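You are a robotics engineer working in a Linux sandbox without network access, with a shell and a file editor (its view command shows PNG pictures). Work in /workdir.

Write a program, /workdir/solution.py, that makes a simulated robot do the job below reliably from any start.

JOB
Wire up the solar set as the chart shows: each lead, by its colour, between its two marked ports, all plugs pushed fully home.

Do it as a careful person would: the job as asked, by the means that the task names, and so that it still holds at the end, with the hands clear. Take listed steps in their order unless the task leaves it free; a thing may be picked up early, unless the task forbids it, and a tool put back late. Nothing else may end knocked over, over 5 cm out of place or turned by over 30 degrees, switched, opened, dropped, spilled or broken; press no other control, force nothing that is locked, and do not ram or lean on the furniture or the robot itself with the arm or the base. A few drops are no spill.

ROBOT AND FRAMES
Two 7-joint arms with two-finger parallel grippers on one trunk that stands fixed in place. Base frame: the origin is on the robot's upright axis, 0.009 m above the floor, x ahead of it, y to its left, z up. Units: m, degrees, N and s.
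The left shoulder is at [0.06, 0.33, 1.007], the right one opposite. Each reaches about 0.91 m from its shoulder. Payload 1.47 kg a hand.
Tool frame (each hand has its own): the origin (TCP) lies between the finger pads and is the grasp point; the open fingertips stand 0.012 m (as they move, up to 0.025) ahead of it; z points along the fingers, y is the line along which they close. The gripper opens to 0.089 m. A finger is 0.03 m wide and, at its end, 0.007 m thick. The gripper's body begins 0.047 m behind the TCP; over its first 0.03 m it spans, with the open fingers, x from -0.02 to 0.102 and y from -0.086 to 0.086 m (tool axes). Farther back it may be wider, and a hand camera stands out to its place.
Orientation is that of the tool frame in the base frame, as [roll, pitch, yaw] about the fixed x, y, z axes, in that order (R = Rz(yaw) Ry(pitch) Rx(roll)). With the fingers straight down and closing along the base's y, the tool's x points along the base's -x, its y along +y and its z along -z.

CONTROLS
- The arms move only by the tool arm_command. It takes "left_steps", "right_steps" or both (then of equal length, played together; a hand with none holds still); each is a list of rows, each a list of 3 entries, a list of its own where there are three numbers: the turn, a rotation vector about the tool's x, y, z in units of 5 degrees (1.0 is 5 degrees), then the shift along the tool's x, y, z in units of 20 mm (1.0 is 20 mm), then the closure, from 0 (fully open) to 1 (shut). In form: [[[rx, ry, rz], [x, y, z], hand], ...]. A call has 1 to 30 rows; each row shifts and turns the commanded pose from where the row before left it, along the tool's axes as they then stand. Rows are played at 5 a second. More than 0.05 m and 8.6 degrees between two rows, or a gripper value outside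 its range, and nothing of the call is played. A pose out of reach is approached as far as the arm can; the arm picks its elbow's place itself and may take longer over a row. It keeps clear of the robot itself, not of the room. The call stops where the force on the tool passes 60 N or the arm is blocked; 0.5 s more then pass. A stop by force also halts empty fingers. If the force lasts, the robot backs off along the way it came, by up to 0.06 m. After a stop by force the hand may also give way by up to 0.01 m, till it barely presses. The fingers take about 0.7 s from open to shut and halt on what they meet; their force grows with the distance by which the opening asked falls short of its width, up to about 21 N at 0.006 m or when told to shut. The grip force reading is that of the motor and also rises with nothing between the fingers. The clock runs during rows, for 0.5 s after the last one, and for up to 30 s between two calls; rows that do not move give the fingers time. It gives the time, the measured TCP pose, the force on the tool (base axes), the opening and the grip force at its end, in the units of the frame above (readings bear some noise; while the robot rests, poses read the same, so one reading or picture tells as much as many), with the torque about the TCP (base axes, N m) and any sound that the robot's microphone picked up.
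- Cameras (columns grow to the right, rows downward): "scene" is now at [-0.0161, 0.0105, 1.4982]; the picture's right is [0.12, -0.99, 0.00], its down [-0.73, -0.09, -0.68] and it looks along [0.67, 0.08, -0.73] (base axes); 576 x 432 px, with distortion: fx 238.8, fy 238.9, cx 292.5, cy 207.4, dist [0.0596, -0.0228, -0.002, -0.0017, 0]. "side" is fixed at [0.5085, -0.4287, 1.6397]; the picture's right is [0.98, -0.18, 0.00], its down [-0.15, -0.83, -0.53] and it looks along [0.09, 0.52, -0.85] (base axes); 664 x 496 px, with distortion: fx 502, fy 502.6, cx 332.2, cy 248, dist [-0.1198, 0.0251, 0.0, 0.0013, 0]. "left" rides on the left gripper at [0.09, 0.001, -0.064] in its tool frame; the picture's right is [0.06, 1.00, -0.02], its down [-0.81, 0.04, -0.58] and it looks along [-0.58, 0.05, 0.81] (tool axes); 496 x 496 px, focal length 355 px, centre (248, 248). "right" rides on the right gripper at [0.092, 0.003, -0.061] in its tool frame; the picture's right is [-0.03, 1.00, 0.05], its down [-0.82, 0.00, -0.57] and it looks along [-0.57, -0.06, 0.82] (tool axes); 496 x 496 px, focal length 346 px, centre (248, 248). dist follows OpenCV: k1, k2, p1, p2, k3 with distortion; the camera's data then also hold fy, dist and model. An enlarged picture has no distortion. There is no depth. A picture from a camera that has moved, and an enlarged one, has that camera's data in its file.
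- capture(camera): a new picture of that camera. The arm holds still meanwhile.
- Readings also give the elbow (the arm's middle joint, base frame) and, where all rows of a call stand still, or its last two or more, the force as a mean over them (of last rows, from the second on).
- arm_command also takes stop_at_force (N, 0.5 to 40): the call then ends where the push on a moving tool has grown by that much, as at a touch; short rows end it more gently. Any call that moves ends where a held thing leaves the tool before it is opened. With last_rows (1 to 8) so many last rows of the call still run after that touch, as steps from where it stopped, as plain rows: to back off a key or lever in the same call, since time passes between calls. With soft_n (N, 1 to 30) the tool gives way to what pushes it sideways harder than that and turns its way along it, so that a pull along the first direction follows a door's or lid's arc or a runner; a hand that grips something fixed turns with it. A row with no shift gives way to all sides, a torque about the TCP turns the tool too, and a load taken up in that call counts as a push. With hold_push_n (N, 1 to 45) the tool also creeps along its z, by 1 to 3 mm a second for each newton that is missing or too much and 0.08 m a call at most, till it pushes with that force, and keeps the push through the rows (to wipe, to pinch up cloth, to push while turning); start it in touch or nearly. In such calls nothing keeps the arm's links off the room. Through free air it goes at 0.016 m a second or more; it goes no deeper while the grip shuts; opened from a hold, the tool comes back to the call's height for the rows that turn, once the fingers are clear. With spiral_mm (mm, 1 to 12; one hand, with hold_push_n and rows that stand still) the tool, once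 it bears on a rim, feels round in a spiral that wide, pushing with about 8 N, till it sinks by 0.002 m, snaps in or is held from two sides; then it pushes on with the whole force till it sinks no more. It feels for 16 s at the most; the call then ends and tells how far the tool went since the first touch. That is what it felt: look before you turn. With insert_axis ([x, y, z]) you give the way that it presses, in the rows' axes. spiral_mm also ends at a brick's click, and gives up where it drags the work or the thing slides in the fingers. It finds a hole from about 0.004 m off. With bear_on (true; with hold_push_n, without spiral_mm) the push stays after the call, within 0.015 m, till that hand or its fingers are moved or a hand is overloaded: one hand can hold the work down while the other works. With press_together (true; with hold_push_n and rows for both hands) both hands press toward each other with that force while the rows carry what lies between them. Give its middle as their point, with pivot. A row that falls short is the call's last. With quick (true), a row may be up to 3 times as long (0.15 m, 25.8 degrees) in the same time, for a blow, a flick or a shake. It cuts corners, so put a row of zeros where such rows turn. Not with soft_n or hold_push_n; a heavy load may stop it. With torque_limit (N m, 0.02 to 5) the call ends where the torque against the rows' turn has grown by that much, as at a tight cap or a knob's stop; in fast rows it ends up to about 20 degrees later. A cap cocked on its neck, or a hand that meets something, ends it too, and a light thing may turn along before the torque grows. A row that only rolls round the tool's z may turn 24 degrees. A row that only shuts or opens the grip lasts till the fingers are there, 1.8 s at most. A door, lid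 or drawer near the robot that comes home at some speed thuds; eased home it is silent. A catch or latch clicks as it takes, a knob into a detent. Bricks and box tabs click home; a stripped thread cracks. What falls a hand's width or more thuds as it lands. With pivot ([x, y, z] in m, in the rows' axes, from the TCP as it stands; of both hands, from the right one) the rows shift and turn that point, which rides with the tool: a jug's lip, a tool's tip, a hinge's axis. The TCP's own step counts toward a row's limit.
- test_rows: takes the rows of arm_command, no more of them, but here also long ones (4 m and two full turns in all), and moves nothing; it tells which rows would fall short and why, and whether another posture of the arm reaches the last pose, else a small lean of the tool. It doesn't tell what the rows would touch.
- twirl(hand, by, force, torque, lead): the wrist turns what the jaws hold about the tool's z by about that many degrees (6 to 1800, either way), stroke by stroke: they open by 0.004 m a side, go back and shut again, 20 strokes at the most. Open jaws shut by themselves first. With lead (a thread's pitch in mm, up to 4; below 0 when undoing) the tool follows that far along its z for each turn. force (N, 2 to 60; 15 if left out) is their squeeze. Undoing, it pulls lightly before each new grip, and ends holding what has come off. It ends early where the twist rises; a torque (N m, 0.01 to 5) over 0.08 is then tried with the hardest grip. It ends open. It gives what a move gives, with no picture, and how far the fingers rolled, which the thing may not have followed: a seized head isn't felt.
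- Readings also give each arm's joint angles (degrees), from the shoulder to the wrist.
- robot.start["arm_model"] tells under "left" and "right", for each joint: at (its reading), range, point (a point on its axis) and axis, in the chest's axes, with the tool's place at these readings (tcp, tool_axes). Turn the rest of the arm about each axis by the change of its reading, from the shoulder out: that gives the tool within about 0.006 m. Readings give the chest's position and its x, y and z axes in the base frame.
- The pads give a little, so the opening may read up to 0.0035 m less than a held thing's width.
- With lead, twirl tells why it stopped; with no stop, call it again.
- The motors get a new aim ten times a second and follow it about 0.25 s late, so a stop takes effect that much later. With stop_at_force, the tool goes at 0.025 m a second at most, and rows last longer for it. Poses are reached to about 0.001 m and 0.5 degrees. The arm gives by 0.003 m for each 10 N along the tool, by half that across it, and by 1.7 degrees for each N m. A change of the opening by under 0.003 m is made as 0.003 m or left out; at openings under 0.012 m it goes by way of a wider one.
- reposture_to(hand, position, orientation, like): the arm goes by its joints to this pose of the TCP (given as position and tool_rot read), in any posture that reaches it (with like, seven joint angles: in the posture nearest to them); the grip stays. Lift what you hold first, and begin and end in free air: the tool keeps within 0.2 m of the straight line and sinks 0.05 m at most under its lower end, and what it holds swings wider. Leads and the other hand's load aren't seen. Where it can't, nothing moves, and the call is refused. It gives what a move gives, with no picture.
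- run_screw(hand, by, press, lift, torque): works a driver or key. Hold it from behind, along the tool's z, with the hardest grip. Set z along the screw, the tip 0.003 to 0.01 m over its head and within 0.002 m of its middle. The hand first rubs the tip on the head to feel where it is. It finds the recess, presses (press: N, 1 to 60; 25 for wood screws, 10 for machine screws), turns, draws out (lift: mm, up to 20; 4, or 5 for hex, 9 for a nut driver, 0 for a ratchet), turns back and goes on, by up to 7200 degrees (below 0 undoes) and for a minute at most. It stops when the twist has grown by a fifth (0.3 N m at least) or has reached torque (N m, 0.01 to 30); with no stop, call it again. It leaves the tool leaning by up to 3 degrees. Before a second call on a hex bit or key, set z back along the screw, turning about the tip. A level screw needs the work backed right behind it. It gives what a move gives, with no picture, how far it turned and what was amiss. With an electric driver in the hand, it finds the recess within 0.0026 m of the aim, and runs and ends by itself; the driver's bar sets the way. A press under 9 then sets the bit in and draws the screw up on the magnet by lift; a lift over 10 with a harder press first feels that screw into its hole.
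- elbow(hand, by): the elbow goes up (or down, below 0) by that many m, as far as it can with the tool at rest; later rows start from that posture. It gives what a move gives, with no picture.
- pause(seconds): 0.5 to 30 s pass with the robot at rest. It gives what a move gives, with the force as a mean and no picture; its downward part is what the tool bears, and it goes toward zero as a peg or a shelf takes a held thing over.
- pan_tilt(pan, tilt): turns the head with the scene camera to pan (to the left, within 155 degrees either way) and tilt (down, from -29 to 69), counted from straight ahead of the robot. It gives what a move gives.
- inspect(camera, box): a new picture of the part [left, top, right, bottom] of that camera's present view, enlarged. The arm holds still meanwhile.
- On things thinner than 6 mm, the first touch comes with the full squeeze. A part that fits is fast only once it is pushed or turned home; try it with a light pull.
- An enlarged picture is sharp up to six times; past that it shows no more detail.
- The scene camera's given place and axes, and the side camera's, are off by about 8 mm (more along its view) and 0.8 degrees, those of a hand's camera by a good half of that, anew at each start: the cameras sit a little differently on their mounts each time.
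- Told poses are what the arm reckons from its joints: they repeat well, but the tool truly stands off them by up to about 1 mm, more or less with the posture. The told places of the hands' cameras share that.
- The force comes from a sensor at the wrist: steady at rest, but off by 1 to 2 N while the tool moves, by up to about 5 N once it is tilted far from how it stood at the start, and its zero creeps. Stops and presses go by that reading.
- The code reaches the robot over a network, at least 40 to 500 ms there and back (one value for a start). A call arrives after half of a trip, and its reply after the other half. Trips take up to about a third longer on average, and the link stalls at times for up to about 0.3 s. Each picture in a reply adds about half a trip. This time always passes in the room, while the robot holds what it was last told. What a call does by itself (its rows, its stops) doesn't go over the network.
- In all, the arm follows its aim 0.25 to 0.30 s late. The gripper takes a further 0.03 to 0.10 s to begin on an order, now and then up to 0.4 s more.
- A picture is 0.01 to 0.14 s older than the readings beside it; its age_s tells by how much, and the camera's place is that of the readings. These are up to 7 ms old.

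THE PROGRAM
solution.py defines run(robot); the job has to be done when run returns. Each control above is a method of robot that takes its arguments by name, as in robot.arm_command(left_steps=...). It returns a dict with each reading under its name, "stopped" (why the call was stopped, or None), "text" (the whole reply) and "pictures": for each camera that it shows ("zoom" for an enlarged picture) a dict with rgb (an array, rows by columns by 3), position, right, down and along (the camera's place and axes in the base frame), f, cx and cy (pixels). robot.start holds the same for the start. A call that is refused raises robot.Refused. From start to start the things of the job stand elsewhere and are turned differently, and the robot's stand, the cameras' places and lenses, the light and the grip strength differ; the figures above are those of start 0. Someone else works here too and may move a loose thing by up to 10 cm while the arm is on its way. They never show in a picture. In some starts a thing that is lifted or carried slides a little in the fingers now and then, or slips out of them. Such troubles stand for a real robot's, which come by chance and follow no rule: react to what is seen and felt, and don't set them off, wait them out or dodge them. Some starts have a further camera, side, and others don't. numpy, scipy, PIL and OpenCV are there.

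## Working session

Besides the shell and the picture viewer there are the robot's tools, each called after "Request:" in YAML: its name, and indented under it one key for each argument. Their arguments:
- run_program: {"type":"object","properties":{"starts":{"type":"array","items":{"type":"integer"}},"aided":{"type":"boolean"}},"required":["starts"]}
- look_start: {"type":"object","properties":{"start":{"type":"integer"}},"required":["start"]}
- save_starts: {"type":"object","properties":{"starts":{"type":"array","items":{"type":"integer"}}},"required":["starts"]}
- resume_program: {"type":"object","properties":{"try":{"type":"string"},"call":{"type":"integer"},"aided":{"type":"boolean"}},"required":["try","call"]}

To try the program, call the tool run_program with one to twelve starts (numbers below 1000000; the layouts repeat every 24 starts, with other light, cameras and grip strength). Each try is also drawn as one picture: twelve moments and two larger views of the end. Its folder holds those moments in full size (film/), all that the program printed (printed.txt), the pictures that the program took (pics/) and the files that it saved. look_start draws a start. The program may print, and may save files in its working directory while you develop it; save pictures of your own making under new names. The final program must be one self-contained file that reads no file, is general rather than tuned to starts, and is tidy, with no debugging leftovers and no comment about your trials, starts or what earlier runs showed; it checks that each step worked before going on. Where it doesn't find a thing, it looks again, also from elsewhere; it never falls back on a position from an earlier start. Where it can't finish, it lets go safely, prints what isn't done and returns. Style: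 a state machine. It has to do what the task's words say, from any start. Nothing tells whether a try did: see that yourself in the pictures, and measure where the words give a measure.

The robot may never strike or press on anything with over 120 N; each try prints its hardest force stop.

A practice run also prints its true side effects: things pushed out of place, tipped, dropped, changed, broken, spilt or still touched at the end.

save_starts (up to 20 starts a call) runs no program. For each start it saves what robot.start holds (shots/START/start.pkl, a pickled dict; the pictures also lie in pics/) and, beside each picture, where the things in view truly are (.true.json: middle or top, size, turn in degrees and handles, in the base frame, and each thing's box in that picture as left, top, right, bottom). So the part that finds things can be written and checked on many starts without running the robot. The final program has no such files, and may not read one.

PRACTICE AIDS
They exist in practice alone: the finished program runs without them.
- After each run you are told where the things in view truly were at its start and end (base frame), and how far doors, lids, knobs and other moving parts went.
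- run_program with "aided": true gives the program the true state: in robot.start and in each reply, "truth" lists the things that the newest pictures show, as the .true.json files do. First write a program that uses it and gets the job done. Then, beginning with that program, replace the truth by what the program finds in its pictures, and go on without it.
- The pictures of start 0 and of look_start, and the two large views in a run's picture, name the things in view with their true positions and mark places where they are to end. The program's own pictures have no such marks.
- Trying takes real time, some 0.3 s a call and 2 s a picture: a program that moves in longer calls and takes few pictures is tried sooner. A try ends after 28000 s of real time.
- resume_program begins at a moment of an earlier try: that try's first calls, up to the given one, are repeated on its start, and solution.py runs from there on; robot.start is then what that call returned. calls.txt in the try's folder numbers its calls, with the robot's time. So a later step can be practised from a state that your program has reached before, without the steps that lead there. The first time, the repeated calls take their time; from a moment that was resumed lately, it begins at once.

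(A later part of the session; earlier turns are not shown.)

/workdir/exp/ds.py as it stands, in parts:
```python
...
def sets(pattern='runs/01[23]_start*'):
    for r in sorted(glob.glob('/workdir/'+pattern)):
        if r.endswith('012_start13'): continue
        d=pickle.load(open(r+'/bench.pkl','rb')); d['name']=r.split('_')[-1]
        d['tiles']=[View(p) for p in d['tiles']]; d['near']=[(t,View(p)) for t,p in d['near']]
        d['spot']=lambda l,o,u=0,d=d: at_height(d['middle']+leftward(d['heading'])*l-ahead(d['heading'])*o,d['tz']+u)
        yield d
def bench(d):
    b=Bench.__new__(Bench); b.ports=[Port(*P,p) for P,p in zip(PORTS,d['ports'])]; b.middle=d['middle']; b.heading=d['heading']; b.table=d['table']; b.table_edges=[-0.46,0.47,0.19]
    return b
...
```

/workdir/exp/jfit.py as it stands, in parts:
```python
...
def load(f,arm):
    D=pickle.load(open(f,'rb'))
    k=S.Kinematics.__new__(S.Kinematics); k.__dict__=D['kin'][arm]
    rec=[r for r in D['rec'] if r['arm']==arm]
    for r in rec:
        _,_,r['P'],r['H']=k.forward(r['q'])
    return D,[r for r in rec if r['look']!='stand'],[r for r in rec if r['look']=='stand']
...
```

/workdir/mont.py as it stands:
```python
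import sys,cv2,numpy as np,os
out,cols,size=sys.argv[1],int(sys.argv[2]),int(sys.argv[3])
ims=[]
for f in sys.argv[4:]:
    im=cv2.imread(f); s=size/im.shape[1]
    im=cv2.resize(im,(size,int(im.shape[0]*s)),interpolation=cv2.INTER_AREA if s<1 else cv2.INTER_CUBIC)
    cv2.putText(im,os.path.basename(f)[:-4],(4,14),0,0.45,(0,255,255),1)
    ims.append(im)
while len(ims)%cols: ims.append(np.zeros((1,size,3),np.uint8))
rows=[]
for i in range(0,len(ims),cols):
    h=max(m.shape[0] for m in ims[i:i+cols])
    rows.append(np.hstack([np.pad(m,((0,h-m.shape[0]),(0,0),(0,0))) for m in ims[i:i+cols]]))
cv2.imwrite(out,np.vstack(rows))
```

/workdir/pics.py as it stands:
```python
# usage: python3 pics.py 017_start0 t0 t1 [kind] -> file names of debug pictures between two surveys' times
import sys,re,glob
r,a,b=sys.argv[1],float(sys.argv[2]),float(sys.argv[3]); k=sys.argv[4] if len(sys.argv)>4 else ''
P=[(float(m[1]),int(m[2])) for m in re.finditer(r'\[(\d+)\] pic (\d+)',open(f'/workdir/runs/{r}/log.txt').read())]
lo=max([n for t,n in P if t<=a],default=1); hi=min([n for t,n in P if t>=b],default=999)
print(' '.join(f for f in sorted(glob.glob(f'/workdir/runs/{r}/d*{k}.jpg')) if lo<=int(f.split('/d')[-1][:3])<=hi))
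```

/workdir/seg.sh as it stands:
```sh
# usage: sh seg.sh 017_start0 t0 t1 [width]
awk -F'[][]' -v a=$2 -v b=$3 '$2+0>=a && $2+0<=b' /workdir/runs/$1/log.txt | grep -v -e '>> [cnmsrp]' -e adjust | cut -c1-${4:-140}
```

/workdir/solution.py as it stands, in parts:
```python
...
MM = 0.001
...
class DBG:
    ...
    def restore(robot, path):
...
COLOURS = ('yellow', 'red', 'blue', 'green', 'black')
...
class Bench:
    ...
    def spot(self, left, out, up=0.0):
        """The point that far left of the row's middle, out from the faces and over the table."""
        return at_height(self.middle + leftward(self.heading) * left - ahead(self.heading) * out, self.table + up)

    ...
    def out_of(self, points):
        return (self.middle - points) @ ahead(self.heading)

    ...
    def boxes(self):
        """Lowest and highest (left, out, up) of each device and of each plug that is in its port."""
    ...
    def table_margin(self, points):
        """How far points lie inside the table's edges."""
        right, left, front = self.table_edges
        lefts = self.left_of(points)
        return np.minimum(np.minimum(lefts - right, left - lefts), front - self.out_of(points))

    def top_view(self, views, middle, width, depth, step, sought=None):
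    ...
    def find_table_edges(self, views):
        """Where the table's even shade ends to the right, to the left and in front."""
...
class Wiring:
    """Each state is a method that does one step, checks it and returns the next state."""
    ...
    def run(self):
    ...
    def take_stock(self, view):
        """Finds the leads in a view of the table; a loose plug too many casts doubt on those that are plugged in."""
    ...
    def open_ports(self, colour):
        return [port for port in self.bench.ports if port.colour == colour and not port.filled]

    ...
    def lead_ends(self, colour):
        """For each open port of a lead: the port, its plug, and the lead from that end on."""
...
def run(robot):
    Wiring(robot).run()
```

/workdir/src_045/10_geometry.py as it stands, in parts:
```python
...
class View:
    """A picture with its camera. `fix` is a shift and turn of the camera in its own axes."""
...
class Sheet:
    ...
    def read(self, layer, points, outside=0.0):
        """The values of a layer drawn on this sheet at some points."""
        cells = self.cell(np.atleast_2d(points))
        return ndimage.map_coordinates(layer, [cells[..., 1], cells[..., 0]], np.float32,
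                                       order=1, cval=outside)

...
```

```bash
cd /workdir && grep -h "choose \[" runs/045_start81/log.txt | sed -n '8,9p' | cut -c1-1200; echo; grep -h "choose \[" runs/045_start93/log.txt | sed -n '7,18p' | cut -c1-900
```

```text
[517] choose [('yellow', 'SOLAR', 'l', 'T', -2.0), ('red', 'CHARGE', 'l', 'T', 2.0), ('red', 'CHARGE', 'r', 'T', 4.2), ('blue', 'POWER', 'r', 'T', 13.7), ('blue', 'FAN', 'r', 'blu', 17.6), ('blue', 'FAN', 'r', 'blu', 17.6), ('blue', 'FAN', 'r', 'blu', 17.6), ('blue', 'FAN', 'r', 'blu', 17.6), ('blue', 'FAN', 'r', 'blu', 17.6), ('blue', 'FAN', 'r', 'blu', 17.6), ('blue', 'FAN', 'r', 'blu', 17.6), ('blue', 'FAN', 'l', 'blu', -1.1), ('blue', 'FAN', 'l', 'blu', -0.2), ('blue', 'FAN', 'r', 'blu', -0.2), ('green', 'POWER', 'r', 'T', 8.7), ('green', 'LAMP', 'l', 'T', 15.1), ('green', 'LAMP', 'r', 'T', 12.5), ('black', 'POWER', 'l', 'T', 4.9), ('black', 'POWER', 'r', 'T', 4.5)]
[544] choose [('yellow', 'SOLAR', 'l', 'T', 0.0), ('red', 'CHARGE', 'l', 'T', 2.0), ('red', 'CHARGE', 'r', 'T', 4.2), ('blue', 'POWER', 'r', 'T', 13.8), ('blue', 'FAN', 'r', 'blu', 17.6), ('blue', 'FAN', 'r', 'blu', 17.6), ('blue', 'FAN', 'r', 'blu', 17.6), ('blue', 'FAN', 'r', 'blu', 17.5), ('blue', 'FAN', 'r', 'blu', 17.6), ('blue', 'FAN', 'r', 'blu', 17.6), ('blue', 'FAN', 'r', 'blu', 17.6), ('blue', 'FAN', 'l', 'blu', -1.1), ('blue', 'FAN', 'l', 'blu', -0.3), ('blue', 'FAN', 'r', 'blu', -0.2), ('green', 'POWER', 'r', 'T', 8.7), ('green', 'LAMP', 'l', 'T', 15.2), ('green', 'LAMP', 'r', 'T', 12.5), ('black', 'POWER', 'l', 'T', 4.9), ('black', 'POWER', 'r', 'T', 4.5)]

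[458] choose [('yellow', 'SOLAR', 'l', 'T', 11.4), ('yellow', 'OUT', 'l', 'T', 7.5), ('red', 'CHARGE', 'l', 'T', 7.4), ('red', 'BATTERY', 'l', 'red', 12.5), ('red', 'BATTERY', 'l', 'red', 11.9), ('red', 'BATTERY', 'l', 'red', 13.7), ('blue', 'POWER', 'l', 'blu', 12.1), ('blue', 'POWER', 'l', 'blu', 13.2), ('blue', 'POWER', 'l', 'blu', 14.5), ('blue', 'POWER', 'l', 'blu', 15.2), ('blue', 'POWER', 'l', 'blu', 15.7), ('blue', 'POWER', 'l', 'blu', 16.4), ('blue', 'POWER', 'l', 'blu', 17.0), ('blue', 'POWER', 'l', 'blu', 17.0), ('blue', 'POWER', 'l', 'blu', 15.3), ('blue', 'POWER', 'l', 'blu', 15.3), ('blue', 'POWER', 'l', 'blu', 15.4), ('blue', 'FAN', 'l', 'T', 17.9), ('blue', 'FAN', 'r', 'T', 19.8), ('green', 'POWER', 'l', 'gre', 10.3), ('green', 'POWER', 'l', 'gre', 11.5), ('green', 'POWER', 'l', 'gre', 11.5), ('green', 'POWER', 'l', 'gre', 18.1), ('green', 'POWER', 'r', 'gre', 23.2), ('gr
[528] choose [('yellow', 'SOLAR', 'l', 'T', 11.4), ('yellow', 'OUT', 'l', 'T', 7.5), ('red', 'CHARGE', 'l', 'T', 6.7), ('red', 'BATTERY', 'l', 'red', 13.7), ('red', 'BATTERY', 'l', 'red', 12.0), ('red', 'BATTERY', 'l', 'red', 14.6), ('blue', 'POWER', 'l', 'blu', 5.0), ('blue', 'POWER', 'l', 'blu', 5.0), ('blue', 'POWER', 'l', 'blu', 5.0), ('blue', 'POWER', 'l', 'blu', 5.0), ('blue', 'POWER', 'l', 'blu', 5.0), ('blue', 'POWER', 'l', 'blu', 5.3), ('blue', 'POWER', 'l', 'blu', 6.5), ('blue', 'POWER', 'r', 'T', 16.9), ('blue', 'FAN', 'l', 'T', 10.5), ('blue', 'FAN', 'r', 'T', 12.4), ('green', 'POWER', 'l', 'gre', 3.2), ('green', 'POWER', 'l', 'gre', 4.6), ('green', 'POWER', 'l', 'gre', 5.0), ('green', 'POWER', 'l', 'gre', 10.1), ('green', 'POWER', 'r', 'gre', 17.4), ('green', 'POWER', 'l', 'gre', 15.5), ('green', 'LAMP', 'l', 'T', 6.5), ('green', 'LAMP', 'r', 'T', 4.4)]
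[568] choose [('yellow', 'SOLAR', 'l', 'T', 11.5), ('yellow', 'OUT', 'l', 'T', 7.5), ('red', 'CHARGE', 'l', 'T', 7.7), ('red', 'BATTERY', 'l', 'red', 12.5), ('red', 'BATTERY', 'l', 'red', 13.0), ('red', 'BATTERY', 'l', 'red', 12.2), ('blue', 'POWER', 'r', 'T', 18.8), ('blue', 'FAN', 'l', 'T', 10.6), ('blue', 'FAN', 'r', 'T', 12.5), ('green', 'POWER', 'l', 'gre', 1.0), ('green', 'POWER', 'l', 'gre', 1.3), ('green', 'POWER', 'l', 'gre', 1.3), ('green', 'POWER', 'l', 'gre', -0.7), ('green', 'POWER', 'l', 'gre', -0.8), ('green', 'POWER', 'l', 'gre', -0.4), ('green', 'LAMP', 'l', 'T', 6.7), ('green', 'LAMP', 'r', 'T', 4.6)]
[589] choose [('yellow', 'SOLAR', 'l', 'T', 11.3), ('yellow', 'OUT', 'l', 'T', 7.5), ('red', 'CHARGE', 'l', 'T', 7.4), ('red', 'BATTERY', 'l', 'red', 12.7), ('red', 'BATTERY', 'l', 'red', 12.1), ('red', 'BATTERY', 'l', 'red', 13.6), ('blue', 'POWER', 'r', 'T', 18.8), ('blue', 'FAN', 'l', 'T', 10.6), ('blue', 'FAN', 'r', 'T', 12.5), ('green', 'POWER', 'l', 'gre', 3.0), ('green', 'POWER', 'l', 'gre', 3.2), ('green', 'POWER', 'l', 'gre', 3.3), ('green', 'POWER', 'l', 'gre', -0.8), ('green', 'POWER', 'l', 'gre', -0.4), ('green', 'POWER', 'l', 'gre', 0.0), ('green', 'LAMP', 'l', 'T', 6.6), ('green', 'LAMP', 'r', 'T', 4.6)]
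[614] choose [('yellow', 'SOLAR', 'l', 'T', 11.4), ('yellow', 'OUT', 'l', 'T', 7.7), ('red', 'CHARGE', 'l', 'T', 7.2), ('red', 'BATTERY', 'l', 'red', 12.8), ('red', 'BATTERY', 'l', 'red', 12.0), ('red', 'BATTERY', 'l', 'red', 13.9), ('blue', 'POWER', 'r', 'T', 18.8), ('blue', 'FAN', 'l', 'T', 10.6), ('blue', 'FAN', 'r', 'T', 12.5), ('green', 'POWER', 'l', 'gre', 3.0), ('green', 'POWER', 'l', 'gre', 5.3), ('green', 'POWER', 'l', 'gre', 5.3), ('green', 'POWER', 'l', 'gre', -0.3), ('green', 'POWER', 'l', 'gre', -0.3), ('green', 'POWER', 'l', 'gre', 0.5), ('green', 'LAMP', 'l', 'T', 6.6), ('green', 'LAMP', 'r', 'T', 4.6)]
[635] choose [('yellow', 'SOLAR', 'l', 'T', 11.0), ('yellow', 'OUT', 'l', 'T', 8.0), ('red', 'CHARGE', 'l', 'T', 7.4), ('red', 'BATTERY', 'l', 'red', 12.7), ('red', 'BATTERY', 'l', 'red', 12.0), ('red', 'BATTERY', 'l', 'red', 13.4), ('blue', 'POWER', 'r', 'T', 18.8), ('blue', 'FAN', 'l', 'T', 10.6), ('blue', 'FAN', 'r', 'T', 12.5), ('green', 'POWER', 'l', 'gre', 5.0), ('green', 'POWER', 'l', 'gre', 7.3), ('green', 'POWER', 'l', 'gre', 7.3), ('green', 'POWER', 'l', 'gre', -0.4), ('green', 'POWER', 'l', 'gre', 0.2), ('green', 'POWER', 'l', 'gre', 16.4), ('green', 'LAMP', 'l', 'T', 6.6), ('green', 'LAMP', 'r', 'T', 4.6)]
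[660] choose [('yellow', 'SOLAR', 'l', 'T', 11.3), ('yellow', 'OUT', 'l', 'T', 7.5), ('red', 'CHARGE', 'l', 'T', 7.1), ('red', 'BATTERY', 'l', 'red', 12.8), ('red', 'BATTERY', 'l', 'red', 11.9), ('red', 'BATTERY', 'l', 'red', 13.5), ('blue', 'POWER', 'r', 'T', 18.8), ('blue', 'FAN', 'l', 'T', 10.6), ('blue', 'FAN', 'r', 'T', 12.5), ('green', 'POWER', 'l', 'gre', 5.0), ('green', 'POWER', 'l', 'gre', 9.2), ('green', 'POWER', 'l', 'gre', 9.3), ('green', 'POWER', 'l', 'gre', 15.2), ('green', 'POWER', 'l', 'gre', 15.9), ('green', 'POWER', 'l', 'gre', 17.3), ('green', 'LAMP', 'l', 'T', 6.7), ('green', 'LAMP', 'r', 'T', 4.6)]
[688] choose [('yellow', 'SOLAR', 'l', 'T', 11.5), ('yellow', 'OUT', 'l', 'T', 7.6), ('red', 'CHARGE', 'l', 'T', 7.5), ('red', 'BATTERY', 'l', 'red', 12.3), ('red', 'BATTERY', 'l', 'red', 13.6), ('red', 'BATTERY', 'l', 'red', 12.3), ('blue', 'POWER', 'r', 'T', 18.8), ('blue', 'FAN', 'l', 'T', 10.6), ('blue', 'FAN', 'r', 'T', 12.4), ('green', 'POWER', 'l', 'gre', 5.0), ('green', 'POWER', 'l', 'gre', 5.0), ('green', 'POWER', 'l', 'gre', 9.3), ('green', 'POWER', 'l', 'gre', 16.4), ('green', 'POWER', 'l', 'gre', 16.2), ('green', 'POWER', 'l', 'gre', 17.4), ('green', 'LAMP', 'l', 'P', 5.9), ('green', 'LAMP', 'r', 'gre', 9.0), ('green', 'LAMP', 'r', 'gre', 8.0), ('green', 'LAMP', 'l', 'yel', 5.7), ('green', 'LAMP', 'l', 'yel', 5.7), ('green', 'LAMP', 'l', 'yel', 5.7), ('green', 'LAMP', 'l', 'yel', 5.7), ('green', 'LAMP', 'l', 'yel', 5.8), ('green', 'LAMP', 'l', 'red', 5.0), ('green', 'LAMP', '
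[732] choose [('yellow', 'SOLAR', 'l', 'T', 8.8), ('yellow', 'OUT', 'l', 'T', 7.2), ('red', 'CHARGE', 'l', 'T', 3.7), ('red', 'BATTERY', 'l', 'red', -2.3), ('red', 'BATTERY', 'l', 'red', -2.2), ('red', 'BATTERY', 'l', 'red', -0.3), ('blue', 'POWER', 'r', 'T', 16.5), ('blue', 'FAN', 'l', 'T', 10.7), ('blue', 'FAN', 'r', 'T', 12.5), ('green', 'POWER', 'l', 'gre', 9.2), ('green', 'POWER', 'l', 'gre', 9.2), ('green', 'POWER', 'l', 'gre', 17.1), ('green', 'POWER', 'l', 'gre', 18.7), ('green', 'POWER', 'l', 'gre', 17.6), ('green', 'LAMP', 'l', 'T', 5.1), ('green', 'LAMP', 'r', 'T', 3.8)]
[777] choose [('yellow', 'SOLAR', 'l', 'T', 7.3), ('yellow', 'OUT', 'l', 'T', 0.0), ('red', 'CHARGE', 'l', 'T', 3.0), ('red', 'BATTERY', 'l', 'T', 2.8), ('blue', 'POWER', 'r', 'T', 14.5), ('blue', 'FAN', 'l', 'T', 10.7), ('blue', 'FAN', 'r', 'T', 12.5), ('green', 'POWER', 'l', 'gre', 9.2), ('green', 'POWER', 'l', 'gre', 9.2), ('green', 'POWER', 'l', 'gre', 16.3), ('green', 'POWER', 'l', 'gre', 18.5), ('green', 'POWER', 'l', 'gre', 17.5), ('green', 'LAMP', 'l', 'T', 5.1), ('green', 'LAMP', 'r', 'T', 3.8)]
[848] choose [('yellow', 'SOLAR', 'l', 'T', 2.3), ('red', 'CHARGE', 'l', 'T', 4.0), ('red', 'BATTERY', 'l', 'T', 6.4), ('blue', 'POWER', 'r', 'T', 7.1), ('blue', 'FAN', 'l', 'T', 10.7), ('blue', 'FAN', 'r', 'T', 12.4), ('green', 'POWER', 'l', 'gre', 1.2), ('green', 'POWER', 'l', 'gre', 3.7), ('green', 'POWER', 'l', 'gre', 5.0), ('green', 'POWER', 'l', 'gre', 16.2), ('green', 'POWER', 'l', 'gre', 16.8), ('green', 'POWER', 'l', 'gre', 18.2), ('green', 'LAMP', 'l', 'T', 0.8), ('green', 'LAMP', 'r', 'T', 0.8)]
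[924] choose [('yellow', 'SOLAR', 'l', 'T', 2.2), ('red', 'CHARGE', 'l', 'T', 4.0), ('red', 'BATTERY', 'l', 'T', 6.5), ('blue', 'POWER', 'r', 'T', 6.8), ('blue', 'FAN', 'l', 'T', 9.9), ('blue', 'FAN', 'r', 'T', 11.6), ('green', 'POWER', 'l', 'H', -1.9), ('green', 'POWER', 'r', 'H', -3.6), ('green', 'POWER', 'l', 'gre', 12.0), ('green', 'POWER', 'l', 'gre', 13.5), ('green', 'POWER', 'l', 'gre', 14.5)]
```

```bash
cd /workdir && sh seg.sh 045_start81 517 582 220; python3 pics.py 045_start81 517 582
```

```text
[517] pic 18
[517] choose [('yellow', 'SOLAR', 'l', 'T', -2.0), ('red', 'CHARGE', 'l', 'T', 2.0), ('red', 'CHARGE', 'r', 'T', 4.2), ('blue', 'POWER', 'r', 'T', 13.7), ('blue', 'FAN', 'r', 'blu', 17.6), ('blue', 'FAN', 'r', 'blu', 17.
[530] >> take_plug ('CHARGE CONTROLLER SOLAR', 'left')
[540] SETBACK the yellow plug is no longer where it was seen
[544] pic 21
[544] choose [('yellow', 'SOLAR', 'l', 'T', 0.0), ('red', 'CHARGE', 'l', 'T', 2.0), ('red', 'CHARGE', 'r', 'T', 4.2), ('blue', 'POWER', 'r', 'T', 13.8), ('blue', 'FAN', 'r', 'blu', 17.6), ('blue', 'FAN', 'r', 'blu', 17.6
[544] >> drag_lead ('HOUSE BATTERY FAN', 'left')
[552] drag blue False False [-0.0017  0.1514  0.006 ] [-0.0317  0.1515  0.006 ] turn -35 skew 0 tilt 20 crowd 0
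[562] touch 0.1548 0.7369 [-0.1 -0.6  0.5] True
[564] drag width 0.0029 [-0.2 -0.2  1.7]
[569] >> leave_lead 
[575] MSG left ['heard: thud, thud'] [0.5632 0.0225 0.8764] [ 0.  -0.2  0.2] 0.0165
[580] pic 23
[580] choose [('yellow', 'SOLAR', 'l', 'T', 0.0), ('red', 'CHARGE', 'l', 'T', -2.0), ('red', 'CHARGE', 'r', 'T', -0.1), ('green', 'POWER', 'r', 'T', 8.7), ('green', 'LAMP', 'l', 'T', 15.2), ('green', 'LAMP', 'r', 'T', 12
[580] >> take_plug ('HOUSE BATTERY CHARGE', 'left')
/workdir/runs/045_start81/d018_survey.jpg /workdir/runs/045_start81/d019_near.jpg /workdir/runs/045_start81/d020_near.jpg /workdir/runs/045_start81/d021_survey.jpg /workdir/runs/045_start81/d022_near.jpg /workdir/runs/045_start81/d023_survey.jpg /workdir/runs/045_start81/d024_near.jpg /workdir/runs/045_start81/d025_near.jpg /workdir/runs/045_start81/d026_survey.jpg
```

```bash
cd /workdir/runs/045_start81 && python3 ../../mont.py /tmp/m.png 3 400 d019_near.jpg d020_near.jpg d022_near.jpg
```

```text
(no output)
```

View /tmp/m.png

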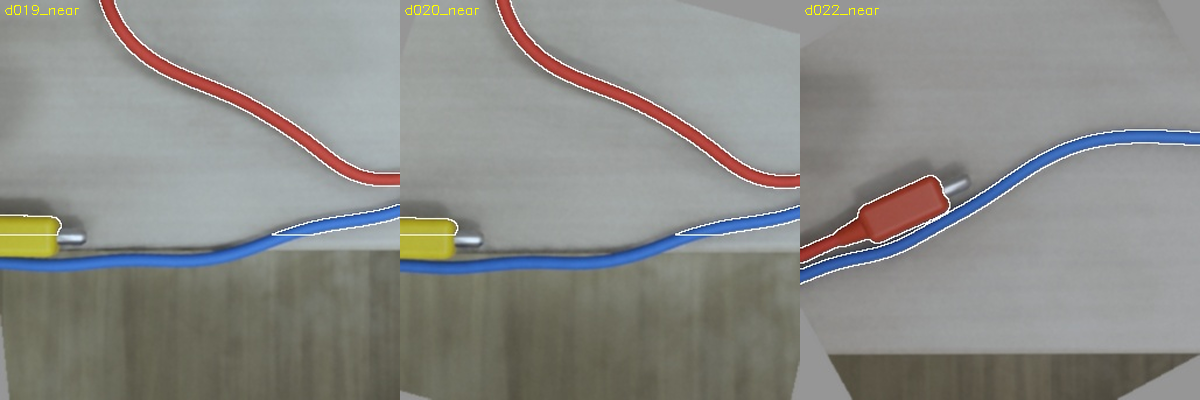

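```bash
cd /workdir && cat > exp/peril.py <<'E'
import sys,time; sys.path.insert(0,'/workdir/exp')
from ds import *
import solution
class R:
    Refused=KeyError
solution.DBG.log=staticmethod(lambda *a: 0); solution.DBG.survey=staticmethod(lambda w:0)
for d in list(sets()):
    r=R(); r.start=pickle.load(open('/workdir/shots/%s/start.pkl'%d['name'][5:],'rb'))
    w=Wiring(r); b=w.bench; o=bench(d); b.ports,b.middle,b.heading,b.table,b.table_edges=o.ports,o.middle,o.heading,o.table,o.table_edges; b.obstacles=b.boxes()
    for p,c in zip(b.ports,'yellow yellow red red blue green black black green blue'.split()): p.colour=c
    w.take_stock(b.top_view(d["tiles"],b.spot(0,0.09,0.005),1.1,0.28,1*MM))
    out=[]
    for c in COLOURS:
        e=w.lead_ends(c)
        if not e: continue
        cord=e[0][2]; m=b.table_margin(cord); f=b.table_edges[2]-b.out_of(cord)
        if m.min()<0.025: out.append('%s ends %.0f %.0f (front %.0f %.0f) min %.0f len<8: %d <20: %d'%(c,m[0]*1e3,m[-1]*1e3,f[0]*1e3,f[-1]*1e3,m.min()*1e3,5*(f<0.008).sum(),5*(f<0.02).sum()))
    print(d['name'],'|'.join(out))
E
python3 exp/peril.py 2>&1 | tail -40; cat exp/ds.py
```

```text
start0 
start5 yellow ends 88 5 (front 88 147) min 5 len<8: 0 <20: 0|blue ends 174 39 (front 174 39) min 23 len<8: 0 <20: 0|green ends 87 110 (front 102 110) min 13 len<8: 0 <20: 65
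start1 yellow ends 126 21 (front 126 100) min 21 len<8: 0 <20: 0
start13 
start18 green ends 13 19 (front 13 19) min 13 len<8: 0 <20: 135
start2 yellow ends 175 24 (front 175 106) min 24 len<8: 0 <20: 0|blue ends 16 33 (front 16 33) min 0 len<8: 155 <20: 220
start3 blue ends 6 6 (front 6 6) min 6 len<8: 25 <20: 70
start4 blue ends 45 3 (front 45 3) min 2 len<8: 125 <20: 265
start6 blue ends 1 59 (front 1 59) min 1 len<8: 25 <20: 100
start7 blue ends 9 102 (front 9 102) min 1 len<8: 120 <20: 170
start8 yellow ends 70 6 (front 70 6) min 6 len<8: 10 <20: 30|blue ends 20 31 (front 20 31) min 20 len<8: 0 <20: 25
import sys,glob,pickle; sys.path.insert(0,'/workdir')
from solution import *
def sets(pattern='runs/01[23]_start*'):
    for r in sorted(glob.glob('/workdir/'+pattern)):
        if r.endswith('012_start13'): continue
        d=pickle.load(open(r+'/bench.pkl','rb')); d['name']=r.split('_')[-1]
        d['tiles']=[View(p) for p in d['tiles']]; d['near']=[(t,View(p)) for t,p in d['near']]
        d['spot']=lambda l,o,u=0,d=d: at_height(d['middle']+leftward(d['heading'])*l-ahead(d['heading'])*o,d['tz']+u)
        yield d
def bench(d):
    b=Bench.__new__(Bench); b.ports=[Port(*P,p) for P,p in zip(PORTS,d['ports'])]; b.middle=d['middle']; b.heading=d['heading']; b.table=d['table']; b.table_edges=[-0.46,0.47,0.19]
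    return b
PAL={'red':(255,0,0),'yellow':(255,255,0),'green':(0,255,0),'blue':(0,100,255),'black':(255,255,255)}
def show(tv):
    return np.clip(sum(tv.layers[c][...,None]*np.array(PAL[c])*0.7 for c in PAL)+tv.image*0.25*tv.visible[...,None],0,255).astype(np.uint8).copy()
```

```bash
cd /workdir && ls runs/045_start81 | head -5; ls runs/045_start81/pics | sed -n '1,12p'; ls runs/045_start81/pics | wc -l; cat runs/045_start81/pics/$(ls runs/045_start81/pics | grep zoom | grep json | head -1); grep -n "inspect\|capture" runs/045_start81/calls.txt | head -12 | cut -c1-200; ls -d runs/0[34]* | tr '\n' ' '; ls runs/031_start*/snap* 2>/dev/null | wc -l
```

```text
calls.txt
d001_survey.jpg
d002_near.jpg
d003_survey.jpg
d004_near.jpg
000_left.json
000_left.png
000_right.json
000_right.png
000_scene.json
000_scene.png
000_side.json
000_side.png
004_scene.json
004_scene.png
005_zoom.json
005_zoom.png
560
{"position": [-0.0175, 0.0067, 1.4955], "right": [0.0796, -0.9968, 0.0], "down": [-0.7526, -0.0601, -0.6558], "along": [0.6537, 0.0522, -0.7549], "f": 1816.2, "cx": 913.1, "cy": 397.5, "age_s": 0.108}3:3 7.5 s capture
4:4 7.9 s inspect
5:5 8.2 s inspect
6:6 8.4 s inspect
7:7 8.7 s inspect
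8:8 11.1 s capture
9:9 11.3 s inspect
14:14 17.8 s inspect
18:18 22.0 s inspect
22:22 25.3 s inspect
26:26 29.5 s inspect
30:30 32.9 s inspect
runs/030_start46 runs/031_start44 runs/031_start49 runs/031_start55 runs/031_start57 runs/031_start60 runs/031_start63 runs/032_start50 runs/032_start51 runs/032_start52 runs/032_start53 runs/032_start56 runs/032_start58 runs/032_start64 runs/032_start65 runs/032_start66 runs/033_start56 runs/034_start56 runs/035_start50 runs/035_start52 runs/035_start53 runs/035_start55 runs/035_start64 runs/035_start76 runs/036_start76 runs/037_start54 runs/037_start62 runs/037_start67 runs/037_start68 runs/037_start69 runs/037_start70 runs/037_start71 runs/037_start75 runs/038_start75 runs/039_start68 runs/040_start68 runs/041_start68 runs/042_start75 runs/043_start73 runs/043_start74 runs/043_start77 runs/043_start79 runs/043_start80 runs/043_start81 runs/043_start84 runs/043_start87 runs/043_start88 runs/043_start89 runs/043_start90 runs/043_start92 runs/044_start49 runs/044_start51 runs/044_start68 runs/044_start74 runs/044_start79 runs/044_start81 runs/045_start74 runs/045_start77 runs/045_start79 runs/045_start81 runs/045_start84 runs/045_start93 0
```

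```bash
cd /workdir && cat src/20_robot.py
```

```text
# ---------------------------------------------------------------- the robot

FULL_OPENING = 0.089
SIDEWAYS_GIVE = 0.3 * MM                # of the arm, for each newton
HEEL = np.array([-0.015, 0.0, 0.025])   # lower corner of the nearly shut pads, in tool axes
TOE = np.array([0.015, 0.0, 0.025])     # their corner on the camera's side


@functools.lru_cache(64)
def hand_outline(opening):
    """Points on the outside of the fingers, gripper, camera and wrist, in tool axes."""
    pad, knuckle = opening / 2, 0.054 + 0.36 * opening
    fingers = [(-0.015, 0.015, pad + 0.007, 0.025), (-0.015, 0.015, pad + 0.015, 0.014),
               (-0.015, 0.015, pad + 0.017, -0.01), (-0.016, 0.016, pad + 0.034, -0.036),
               (-0.02, 0.02, knuckle, -0.047), (-0.02, 0.02, knuckle, -0.065), (-0.03, 0.03, 0.054, -0.085)]
    sections = fingers + [np.mean(pair, 0) for pair in zip(fingers, fingers[1:])]
    sections += [(0.07, 0.102, 0.025, -0.065), (-0.055, 0.115, 0.028, -0.085), (-0.06, 0.09, 0.028, -0.12)]
    sections += [(-0.04, 0.04, 0.045, z) for z in (-0.12, -0.16, -0.2, -0.25, -0.3)]
    return np.array([(x, y, z) for low, high, half, z in sections
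                     for x in np.linspace(low, high, 4 if z > -0.06 else 2)
                     for y in np.linspace(-half, half, 7 if z > -0.06 else 3)])


class Camera:
    def __init__(self, robot, name):
        self.robot, self.name = robot, name
        self.fix = np.zeros(6)
        self.whole = View(robot.start['pictures'][name])

    def capture(self):
        self.whole = View(self.robot.capture(camera=self.name)['pictures'][self.name], self.fix)
        return self.whole

    def present(self):
        """The camera as it stands now, for aiming."""
        return self.whole.correct(self.fix)

    def enlarge(self, points):
        """An enlarged view that holds the given points as far as the camera sees them."""
        whole = self.present()
        pixels = np.clip(whole.project(points), 0, whole.size)
        share = np.clip(np.max(np.ptp(pixels, axis=0) / whole.size), 1 / 6, 0.98)
        span = np.ceil(whole.size * share)
        corner = np.clip(np.round((pixels.min(0) + pixels.max(0) - span) / 2), 0, whole.size - span)
        reply = self.robot.inspect(camera=self.name, box=[int(v) for v in (*corner, *(corner + span))])
        return View(reply['pictures']['zoom'], self.fix)

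    def enlarge_about(self, point, radius):
        right = self.present().axes[:, 0] * radius
        return self.enlarge([point - right, point + right])


class HandCamera(Camera):
    def __init__(self, robot, arm):
        super().__init__(robot, arm.name)
        self.arm = arm
        self.mount_origin = arm.axes.T @ (self.whole.told_origin - arm.position)
        self.mount_axes = arm.axes.T @ self.whole.told_axes

    def present(self):
        self.whole.told_origin = self.arm.position + self.arm.axes @ self.mount_origin
        self.whole.told_axes = self.arm.axes @ self.mount_axes
        return self.whole.correct(self.fix)

    def enlarge(self, points):
        if not self.arm.steady:
            self.arm.rest()
        return super().enlarge(points)

    def stand_for(self, point, axes, distance, right=0.0, down=0.0):
        """The TCP's place from which the point shows that many degrees right of and below the middle."""
        sight = unit([np.tan(np.radians(right)), np.tan(np.radians(down)), 1.0])
        return point - axes @ (self.mount_origin + self.mount_axes @ sight * distance)


class Kinematics:
    def __init__(self, start, name):
        model = start['arm_model'][name]
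        chest, chest_axes = np.array(start['chest position']), np.array(start['chest axes'])
        self.readings = np.radians(model['at'])
        self.low, self.high = np.radians(model['range']).T
        self.points = np.array(model['point']) @ chest_axes + chest
        self.hinges = np.array([unit(axis) for axis in np.array(model['axis']) @ chest_axes])
        self.crosses = [np.cross(np.eye(3), hinge) for hinge in self.hinges]
        self.tcp = np.array(model['tcp']) @ chest_axes + chest
        self.axes = chest_axes.T @ np.array(model['tool_axes']).T
        self.shoulder = self.points[0]
        elbow, wrist = self.points[3], self.points[5]
        self.length = np.linalg.norm(elbow - self.shoulder) + np.linalg.norm(wrist - elbow)
        to_wrist = self.axes.T @ (wrist - self.tcp)
        self.hand_length, self.wrist_offset = -to_wrist[2], np.hypot(*to_wrist[:2])

    def forward(self, angles):
        """TCP, tool axes, and each joint's point and axis, for angles in radians."""
        turn, shift, points, hinges = np.eye(3), np.zeros(3), [], []
        for point, hinge, cross, angle in zip(self.points, self.hinges, self.crosses, angles - self.readings):
            points.append(turn @ point + shift)
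            hinges.append(turn @ hinge)
            step = np.eye(3) + np.sin(angle) * cross + (1 - np.cos(angle)) * cross @ cross
            shift = shift + turn @ (point - step @ point)
            turn = turn @ step
        return turn @ self.tcp + shift, turn @ self.axes, np.array(points), np.array(hinges)

    def levers(self, angles, point):
        """How far each joint, turning by one radian, would carry a point that rides with the tool."""
        _, _, points, hinges = self.forward(angles)
        return np.cross(hinges, point - points)

    def elbow_up_angles(self, position, axes):
        """Joint angles in degrees that reach a pose with the elbow up, or None."""
        swing = np.radians(heading_of(position - axes[:, 2] * self.hand_length - self.shoulder))
        angles = np.array([swing * np.sign(self.hinges[0][2]), 0.0, 0.0, 1.7, 0.0, 1.0, 0.0])
        for _ in range(80):
            tcp, tool, points, hinges = self.forward(angles)
            error = np.append(position - tcp, 0.3 * Rotation.from_matrix(axes @ tool.T).as_rotvec())
            if np.linalg.norm(error) < 5e-4:
                return np.degrees(angles)
            jacobian = np.vstack([np.cross(hinges, tcp - points).T, 0.3 * hinges.T])
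            step = jacobian.T @ np.linalg.solve(jacobian @ jacobian.T + 1e-4 * np.eye(6), error)
            angles = np.clip(angles + step * min(1, 0.3 / np.abs(step).max()), self.low + 0.05, self.high - 0.05)
        return None

    def spare_reach(self, position, axes):
        """How much farther the arm could stretch at this pose; below zero it is out of reach."""
        to_wrist = position - axes[:, 2] * self.hand_length - self.shoulder
        along = to_wrist @ axes[:, 2]
        across = np.sqrt(max(to_wrist @ to_wrist - along ** 2, 0.0))
        return self.length - np.hypot(along, across - self.wrist_offset)

    def comfort(self, position, axes):
        """How far a pose is from being out of reach or too close to the robot; below zero it won't do."""
        wrist = position - axes[:, 2] * self.hand_length
        return min(self.spare_reach(position, axes), np.linalg.norm(wrist - self.shoulder) - 0.17,
                   level_distance(wrist, self.shoulder) - 0.15, level_distance(wrist, np.zeros(3)) - 0.24)


class Arm:
    """One arm: keeps the commanded pose and turns wanted poses into rows."""

    def __init__(self, robot, name):
        self.robot, self.name = robot, name
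        self.side = 1 if name == 'left' else -1
        self.kinematics = Kinematics(robot.start, name)
        self.joint_errors = np.zeros(7)     # by which the joints stand off their readings
        self.heard = []
        self.take(robot.start)
        self.aim, self.aim_axes = self.position, self.axes
        self.closure = float(np.clip(1 - self.width / FULL_OPENING, 0, 1))
        self.camera = HandCamera(robot, self)
        self.parked = False

    def take(self, reply):
        self.position = np.array(reply[self.name + '_position'], float)
        self.axes = Rotation.from_euler('xyz', reply[self.name + '_tool_rot'], degrees=True).as_matrix()
        self.force = np.array(reply[self.name + '_force'], float)
        self.width = reply[self.name + '_width']
        self.angles = np.radians(reply[self.name + '_joint angles'])
        self.stopped = reply.get('stopped') or ('the arm leant' if 'leant on' in reply['text'] else None)
        self.fell_short = 'out of reach' in reply['text']
        self.steady = False
        self.heard += [line for line in reply['text'].splitlines() if line.startswith('heard')]
        DBG.reply(self, reply)  # DBG

    def heard_snap(self):
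        """Whether a plug has snapped home, and none has popped out since."""
        sounds = re.findall('snap|click|pop', ' '.join(self.heard))
        return bool(sounds) and sounds[-1] != 'pop'

    def as_told(self, point):
        """Where a point of the room lies by this arm's own reckoning, in its present posture."""
        return point - self.joint_errors @ self.kinematics.levers(self.angles, point)

    def wrist_at(self, position, axes):
        """About where the wrist's joint comes to be at a pose, if the arm keeps its posture."""
        joints = self.kinematics.forward(self.angles)[2]
        aside = np.cross(self.axes[:, 2], np.cross(joints[5] - joints[6], self.axes[:, 2]))
        aside = unit(np.cross(axes[:, 2], np.cross(aside, axes[:, 2])))
        return position - axes[:, 2] * self.kinematics.hand_length + aside * self.kinematics.wrist_offset

    def rows(self, poses, stride, twist):
        """Rows along straight lines through the poses, and the pose at the end of each row."""
        rows, ends = [], []
        position, axes = self.aim, self.aim_axes
        for goal, goal_axes in poses:
            turn = turn_between(axes, goal_axes)
            count = int(np.ceil(max(np.linalg.norm(goal - position) / stride, np.linalg.norm(turn) / twist, 0.1)))
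            shift = (goal - position) / count
            for _ in range(count):
                rows.append([floats(turn / count / 5), floats(axes.T @ shift / 0.02), self.closure])
                position = position + shift
                axes = axes @ Rotation.from_rotvec(turn / count, degrees=True).as_matrix()
                ends.append((position, axes))
        return rows, ends

    def can_follow(self, poses):
        rows = next(rows for scale in itertools.count(1)
                    for rows in self.rows(poses, 0.04 * scale, 8 * scale)[:1] if len(rows) <= 30)
        try:
            reply = self.robot.test_rows(**{self.name + '_steps': rows})
        except self.robot.Refused:
            return False
        if 'fall short' in reply['text']: DBG.log('test_rows', reply['text'])  # DBG
        return 'fall short' not in reply['text']

    def follow(self, poses, stride=0.04, twist=8.0, **options):
        """Moves through the poses; tells whether it got to the end without a stop."""
        self.parked = False
        rows, ends = self.rows(poses, stride, twist)
        for first in range(0, len(rows), 30):
            way = [(self.aim, self.aim_axes)] + ends[first:first + 30]
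            self.take(self.robot.arm_command(**{self.name + '_steps': rows[first:first + 30]}, **options))
            if self.stopped and (options.get('stop_at_force', 99) > 3.5 or 'limit' in self.stopped): DBG.log('STOP', options, self.position, self.force, self.stopped[:70])  # DBG
            if 'the measured one' in (self.stopped or '') or (
                    self.fell_short and np.linalg.norm(way[-1][0] - self.position) > 3 * MM):
                self.aim, self.aim_axes = self.position, self.axes
                return False
            if self.stopped:
                self.aim, self.aim_axes = self.nearest_on(way)
                return False
            self.aim, self.aim_axes = way[-1]
        return True

    def nearest_on(self, way):
        """Where a stop has left the commanded pose: on the way, as far along as the tool got."""
        best = (4 * MM, self.position, self.axes)
        for (start, start_axes), (end, end_axes) in zip(way, way[1:]):
            turn = turn_between(start_axes, end_axes)
            line = np.append(end - start, turn * MM)
            here = np.append(self.position - start, turn_between(start_axes, self.axes) * MM)
            share = np.clip(here @ line / max(line @ line, 1e-12), 0, 1)
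            miss = np.linalg.norm(here - share * line)
            if miss < best[0]:
                best = (miss, start + share * (end - start),
                        start_axes @ Rotation.from_rotvec(turn * share, degrees=True).as_matrix())
        return best[1:]

    def move(self, position, axes=None, **options):
        return self.follow([(position, self.aim_axes if axes is None else axes)], **options)

    def settle(self, position, tolerance=0.4 * MM):
        """Trims away what the last move has left between the tool and a position close by."""
        for _ in range(3):
            error = position - self.position
            if not tolerance < np.linalg.norm(error) < 0.01:
                break
            self.move(self.aim + error)

    def push(self, direction, enough):
        """Presses in a direction, step by step, until well past a snap or `enough(force, gain)`, and eases off again.

        The arm also gives way sideways under the push; each step makes up for that, so that the force stays straight
        and a plug can find its socket. Gives the place that the tool got to."""
        unloaded, slack, axes = self.force, self.aim - self.position, self.axes
        start = last = self.position
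        sideways = np.eye(3) - np.outer(direction, direction)
        self.heard.clear()
        going, steps_past_snap = self.move(self.aim + direction * 4.5 * MM, stride=1.5 * MM), 0
        for _ in range(20):
            load, give, snapped = unloaded - self.force, self.aim - self.position - slack, self.heard_snap()
            force = load @ direction
            DBG.step(self, direction, unloaded, give)  # DBG
            if not going or enough(force, (self.position - last) @ direction):
                break
            last = self.position
            step = 3 * MM if 18 < force < 30 and not snapped else 2 * MM
            relief = -SIDEWAYS_GIVE * sideways @ load
            forecast = (sideways @ give + relief) * step / max(give @ direction, 2.5 * MM)
            drift = sideways @ (self.position - start)
            going = self.move(self.aim + direction * step + (relief + 0.8 * forecast) * (force > 2) - 0.4 * drift,
                              self.aim_axes @ self.axes.T @ axes, stride=1.6 * MM)
            steps_past_snap += snapped
            if steps_past_snap == 2:
                break
        reached = self.position
        DBG.log('push', self.force - unloaded, self.heard)  # DBG
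        self.move(reached + direction * 0.5 * MM, axes, stride=3 * MM)
        return reached

    def set_opening(self, width):
        self.closure = float(np.clip(1 - width / FULL_OPENING, 0, 1))
        self.move(self.aim)

    def rest(self):
        self.take(self.robot.pause(seconds=0.5))
        self.steady = True

    def reposture(self, position, axes):
        angles = self.kinematics.elbow_up_angles(position, axes)
        if angles is None:
            return False
        try:
            self.take(self.robot.reposture_to(
                hand=self.name, position=floats(position), like=floats(angles),
                orientation=floats(Rotation.from_matrix(axes).as_euler('xyz', degrees=True))))
        except self.robot.Refused:
            return False
        self.parked = False
        self.aim, self.aim_axes = (self.position, self.axes) if self.stopped else (position, axes)
        return not self.stopped
```

```bash
cd /workdir && sed -n 1,209p src/10_geometry.py | grep -n "class View" -A32; nproc; cat > exp/replay.py <<'E'
import sys,glob,json,re,os; sys.path.insert(0,'/workdir')
from solution import *
import solution
class R:
    Refused=KeyError
LOG=[]
solution.DBG.log=staticmethod(lambda *a: LOG.append(a)); solution.DBG.survey=staticmethod(lambda w:0)
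def pic(p):
    d=json.load(open(p+'.json')); d['rgb']=cv2.imread(p+'.png')[...,::-1]; return d
def states(run):
    calls=[(int(l.split()[0]),float(l.split()[1]),l.split()[3]) for l in open(run+'/calls.txt')]
    for k,f in enumerate(sorted(glob.glob(run+'/snap_*.pkl'))):
        w=solution.DBG.restore(R(),f); t=solution.DBG.t; b=w.bench
        n=[n for n,tt,c in calls if tt>=t-0.06 and c=='capture' and os.path.exists(run+'/pics/%03d_scene.png'%n)]
        if not n: continue
        try: views=[View(pic(run+'/pics/%03d_zoom'%(n[0]+i)),b.head.fix) for i in (1,2,3,4)]
        except Exception as e: continue
        b.table_edges=b.table_edges or b.find_table_edges(views)
        w.take_stock(b.top_view(views,b.spot(0,0.09,5*MM),1.1,0.28,MM))
        yield k,t,w
E
cat > exp/peril.py <<'E'
import sys; sys.path.insert(0,'/workdir/exp')
from replay import *
from multiprocessing import Pool
def one(run):
    res=[]; last=None
    for k,t,w in states(run):
        b=w.bench; out=[]
        for c in COLOURS:
            if len(w.open_ports(c))<2: continue
            e=w.lead_ends(c)
            if not e: out.append(c[:3]+' GONE'); continue
            cord=e[0][2]; f=b.table_edges[2]-b.out_of(cord); m=[b.table_margin(x[1].middle) for x in e]
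            if f.min()<0.008 or min(m)<0.012: out.append('%s(%s L%d)'%(c[:3],','.join('%.0f'%(x*1e3) for x in m if x<0.02),round(5*(f<0.008).sum(),-1)))
        s=' '.join(out)
        if s!=last: res.append('#%d %s'%(k,s or '-'))
        last=s
    return run[-11:]+' '+' '.join(res)
if __name__=='__main__':
    cv2.setNumThreads(1)
    with Pool(4) as p:
        for s in p.imap(one,sorted(sum((glob.glob('/workdir/runs/%s*'%a) for a in sys.argv[1:]),[]))): print(s,flush=True)
E
time python3 exp/peril.py 045 043 2>&1 | tail -30
```

```text
78:class View:
79-    """A picture with its camera. `fix` is a shift and turn of the camera in its own axes."""
80-
81-    def __init__(self, picture, fix=None):
82-        self.rgb = np.asarray(picture['rgb'])
83-        self.told_origin = np.asarray(picture['position'], float)
84-        told = np.array([picture['right'], picture['down'], picture['along']], float).T
85-        self.told_axes = Rotation.from_matrix(told).as_matrix()
86-        self.focal = np.array([picture['f'], picture.get('fy', picture['f'])], float)
87-        self.centre = np.array([picture['cx'], picture['cy']], float) - 0.5
88-        self.dist = np.asarray(picture['dist'], float) if picture.get('dist') is not None else None
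89-        self.size = np.array(self.rgb.shape[1::-1])
90-        self.correct(np.zeros(6) if fix is None else fix)
91-
92-    def correct(self, fix):
93-        self.origin = self.told_origin + self.told_axes @ fix[:3]
94-        self.axes = self.told_axes @ Rotation.from_rotvec(fix[3:]).as_matrix()
95-        return self
96-
97-    def project(self, points):
98-        c = (np.asarray(points, float) - self.origin) @ self.axes
99-        depth = np.maximum(c[..., 2], 1e-4)
100-        x, y = c[..., 0] / depth, c[..., 1] / depth
101-        if self.dist is not None:
102-            k1, k2, p1, p2, k3 = self.dist
103-            r = np.minimum(x * x + y * y, 3.0)
104-            gain = 1 + k1 * r + k2 * r ** 2 + k3 * r ** 3
105-            x, y = (x * gain + 2 * p1 * x * y + p2 * (r + 2 * x * x),
106-                    y * gain + 2 * p2 * x * y + p1 * (r + 2 * y * y))
107-        return np.stack([x, y], -1) * self.focal + self.centre
108-
109-    def ray(self, pixel):
110-        xy = (np.asarray(pixel, float) - self.centre) / self.focal
2
043_start73 
043_start74 
043_start77 
043_start79 
043_start80 #0 -
043_start81 #0 blu(19 L160) #4 blu(14 L170) #5 blu(12 L180)
043_start84 #0 -
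043_start87 #0 -
043_start88 #0 - #25 blu( L20) #26 -
043_start89 
043_start90 
043_start92 #0 -
045_start74 
045_start77 
045_start79 #0 -
045_start81 
045_start84 #0 -
045_start93 
real	1m20.114s
user	2m19.270s
sys	0m2.560s
```

```bash
cd /workdir && python3 - <<'E'
import re
s=open('exp/replay.py').read()
a=s.index("    calls="); b=s.index("        b.table_edges")
s=s[:a]+'''    num=lambda p:int(os.path.basename(p).split('_')[0])
    zooms=sorted(map(num,glob.glob(run+'/pics/*_zoom.png'))); snaps=sorted(glob.glob(run+'/snap_*.pkl'))
    scenes=sorted(map(num,glob.glob(run+'/pics/*_scene.png')))[-len(snaps):]
    for k,(f,n) in enumerate(zip(snaps,scenes)):
        if only is not None and k not in only: continue
        w=solution.DBG.restore(R(),f); t=solution.DBG.t; b=w.bench
        views=[View(pic(run+'/pics/%03d_zoom'%z),b.head.fix) for z in [z for z in zooms if z>n][:4]]
'''+s[b:]
s=s.replace('def states(run):','def states(run,only=None):')
open('exp/replay.py','w').write(s)
E
sed -i 's/Pool(4)/Pool(2)/' exp/peril.py; time python3 exp/peril.py 045 043 2>&1 | tail -30
```

```text
043_start73 #0 -
043_start74 #0 blu( L140) #5 blu( L130) #7 blu( L140) #9 blu( L130) #11 -
043_start77 #0 -
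043_start79 #0 - #4 yel( L20) #6 -
043_start80 #0 yel(14 L0) #2 yel(9 L10) #3 yel(11 L0) #4 -
043_start81 #0 blu(18 L160) #2 blu(19 L160) #3 blu(18 L160) #5 blu(14 L180) #8 blu(13 L180) #9 blu(12 L180) #11 blu(13 L180) #14 blu(12 L170) #15 blu(12 L180) #18 blu(12 L170) #19 blu(12 L180) #24 blu(11 L180) #25 blu(10 L180) #26 - #27 blu(12 L0) #28 -
043_start84 #0 -
043_start87 #0 yel( L60) #3 yel( L50) #4 yel( L60) #5 -
043_start88 #0 -
043_start89 #0 -
043_start90 #0 -
043_start92 #0 gre(-39 L0) #2 -
045_start74 #0 blu( L130) #6 blu( L140) #8 -
045_start77 #0 -
045_start79 #0 -
045_start81 #0 blu(17 L170) #1 blu(17 L160) #2 blu(17 L170) #4 blu(15 L180) #5 blu(12 L180) #7 blu(-9 L30) #8 blu(-8 L30) #9 blu GONE
045_start84 #0 -
045_start93 #0 - #6 blu(1 L120) gre(-25 L70) #7 blu(4 L130) gre(-27 L60) #8 gre(-33 L70) #13 gre(-32 L70) #16 gre(-32 L60) #17 blu(8 L20) #18 red GONE blu GONE
real	3m34.337s
user	6m19.799s
sys	0m6.029s
```

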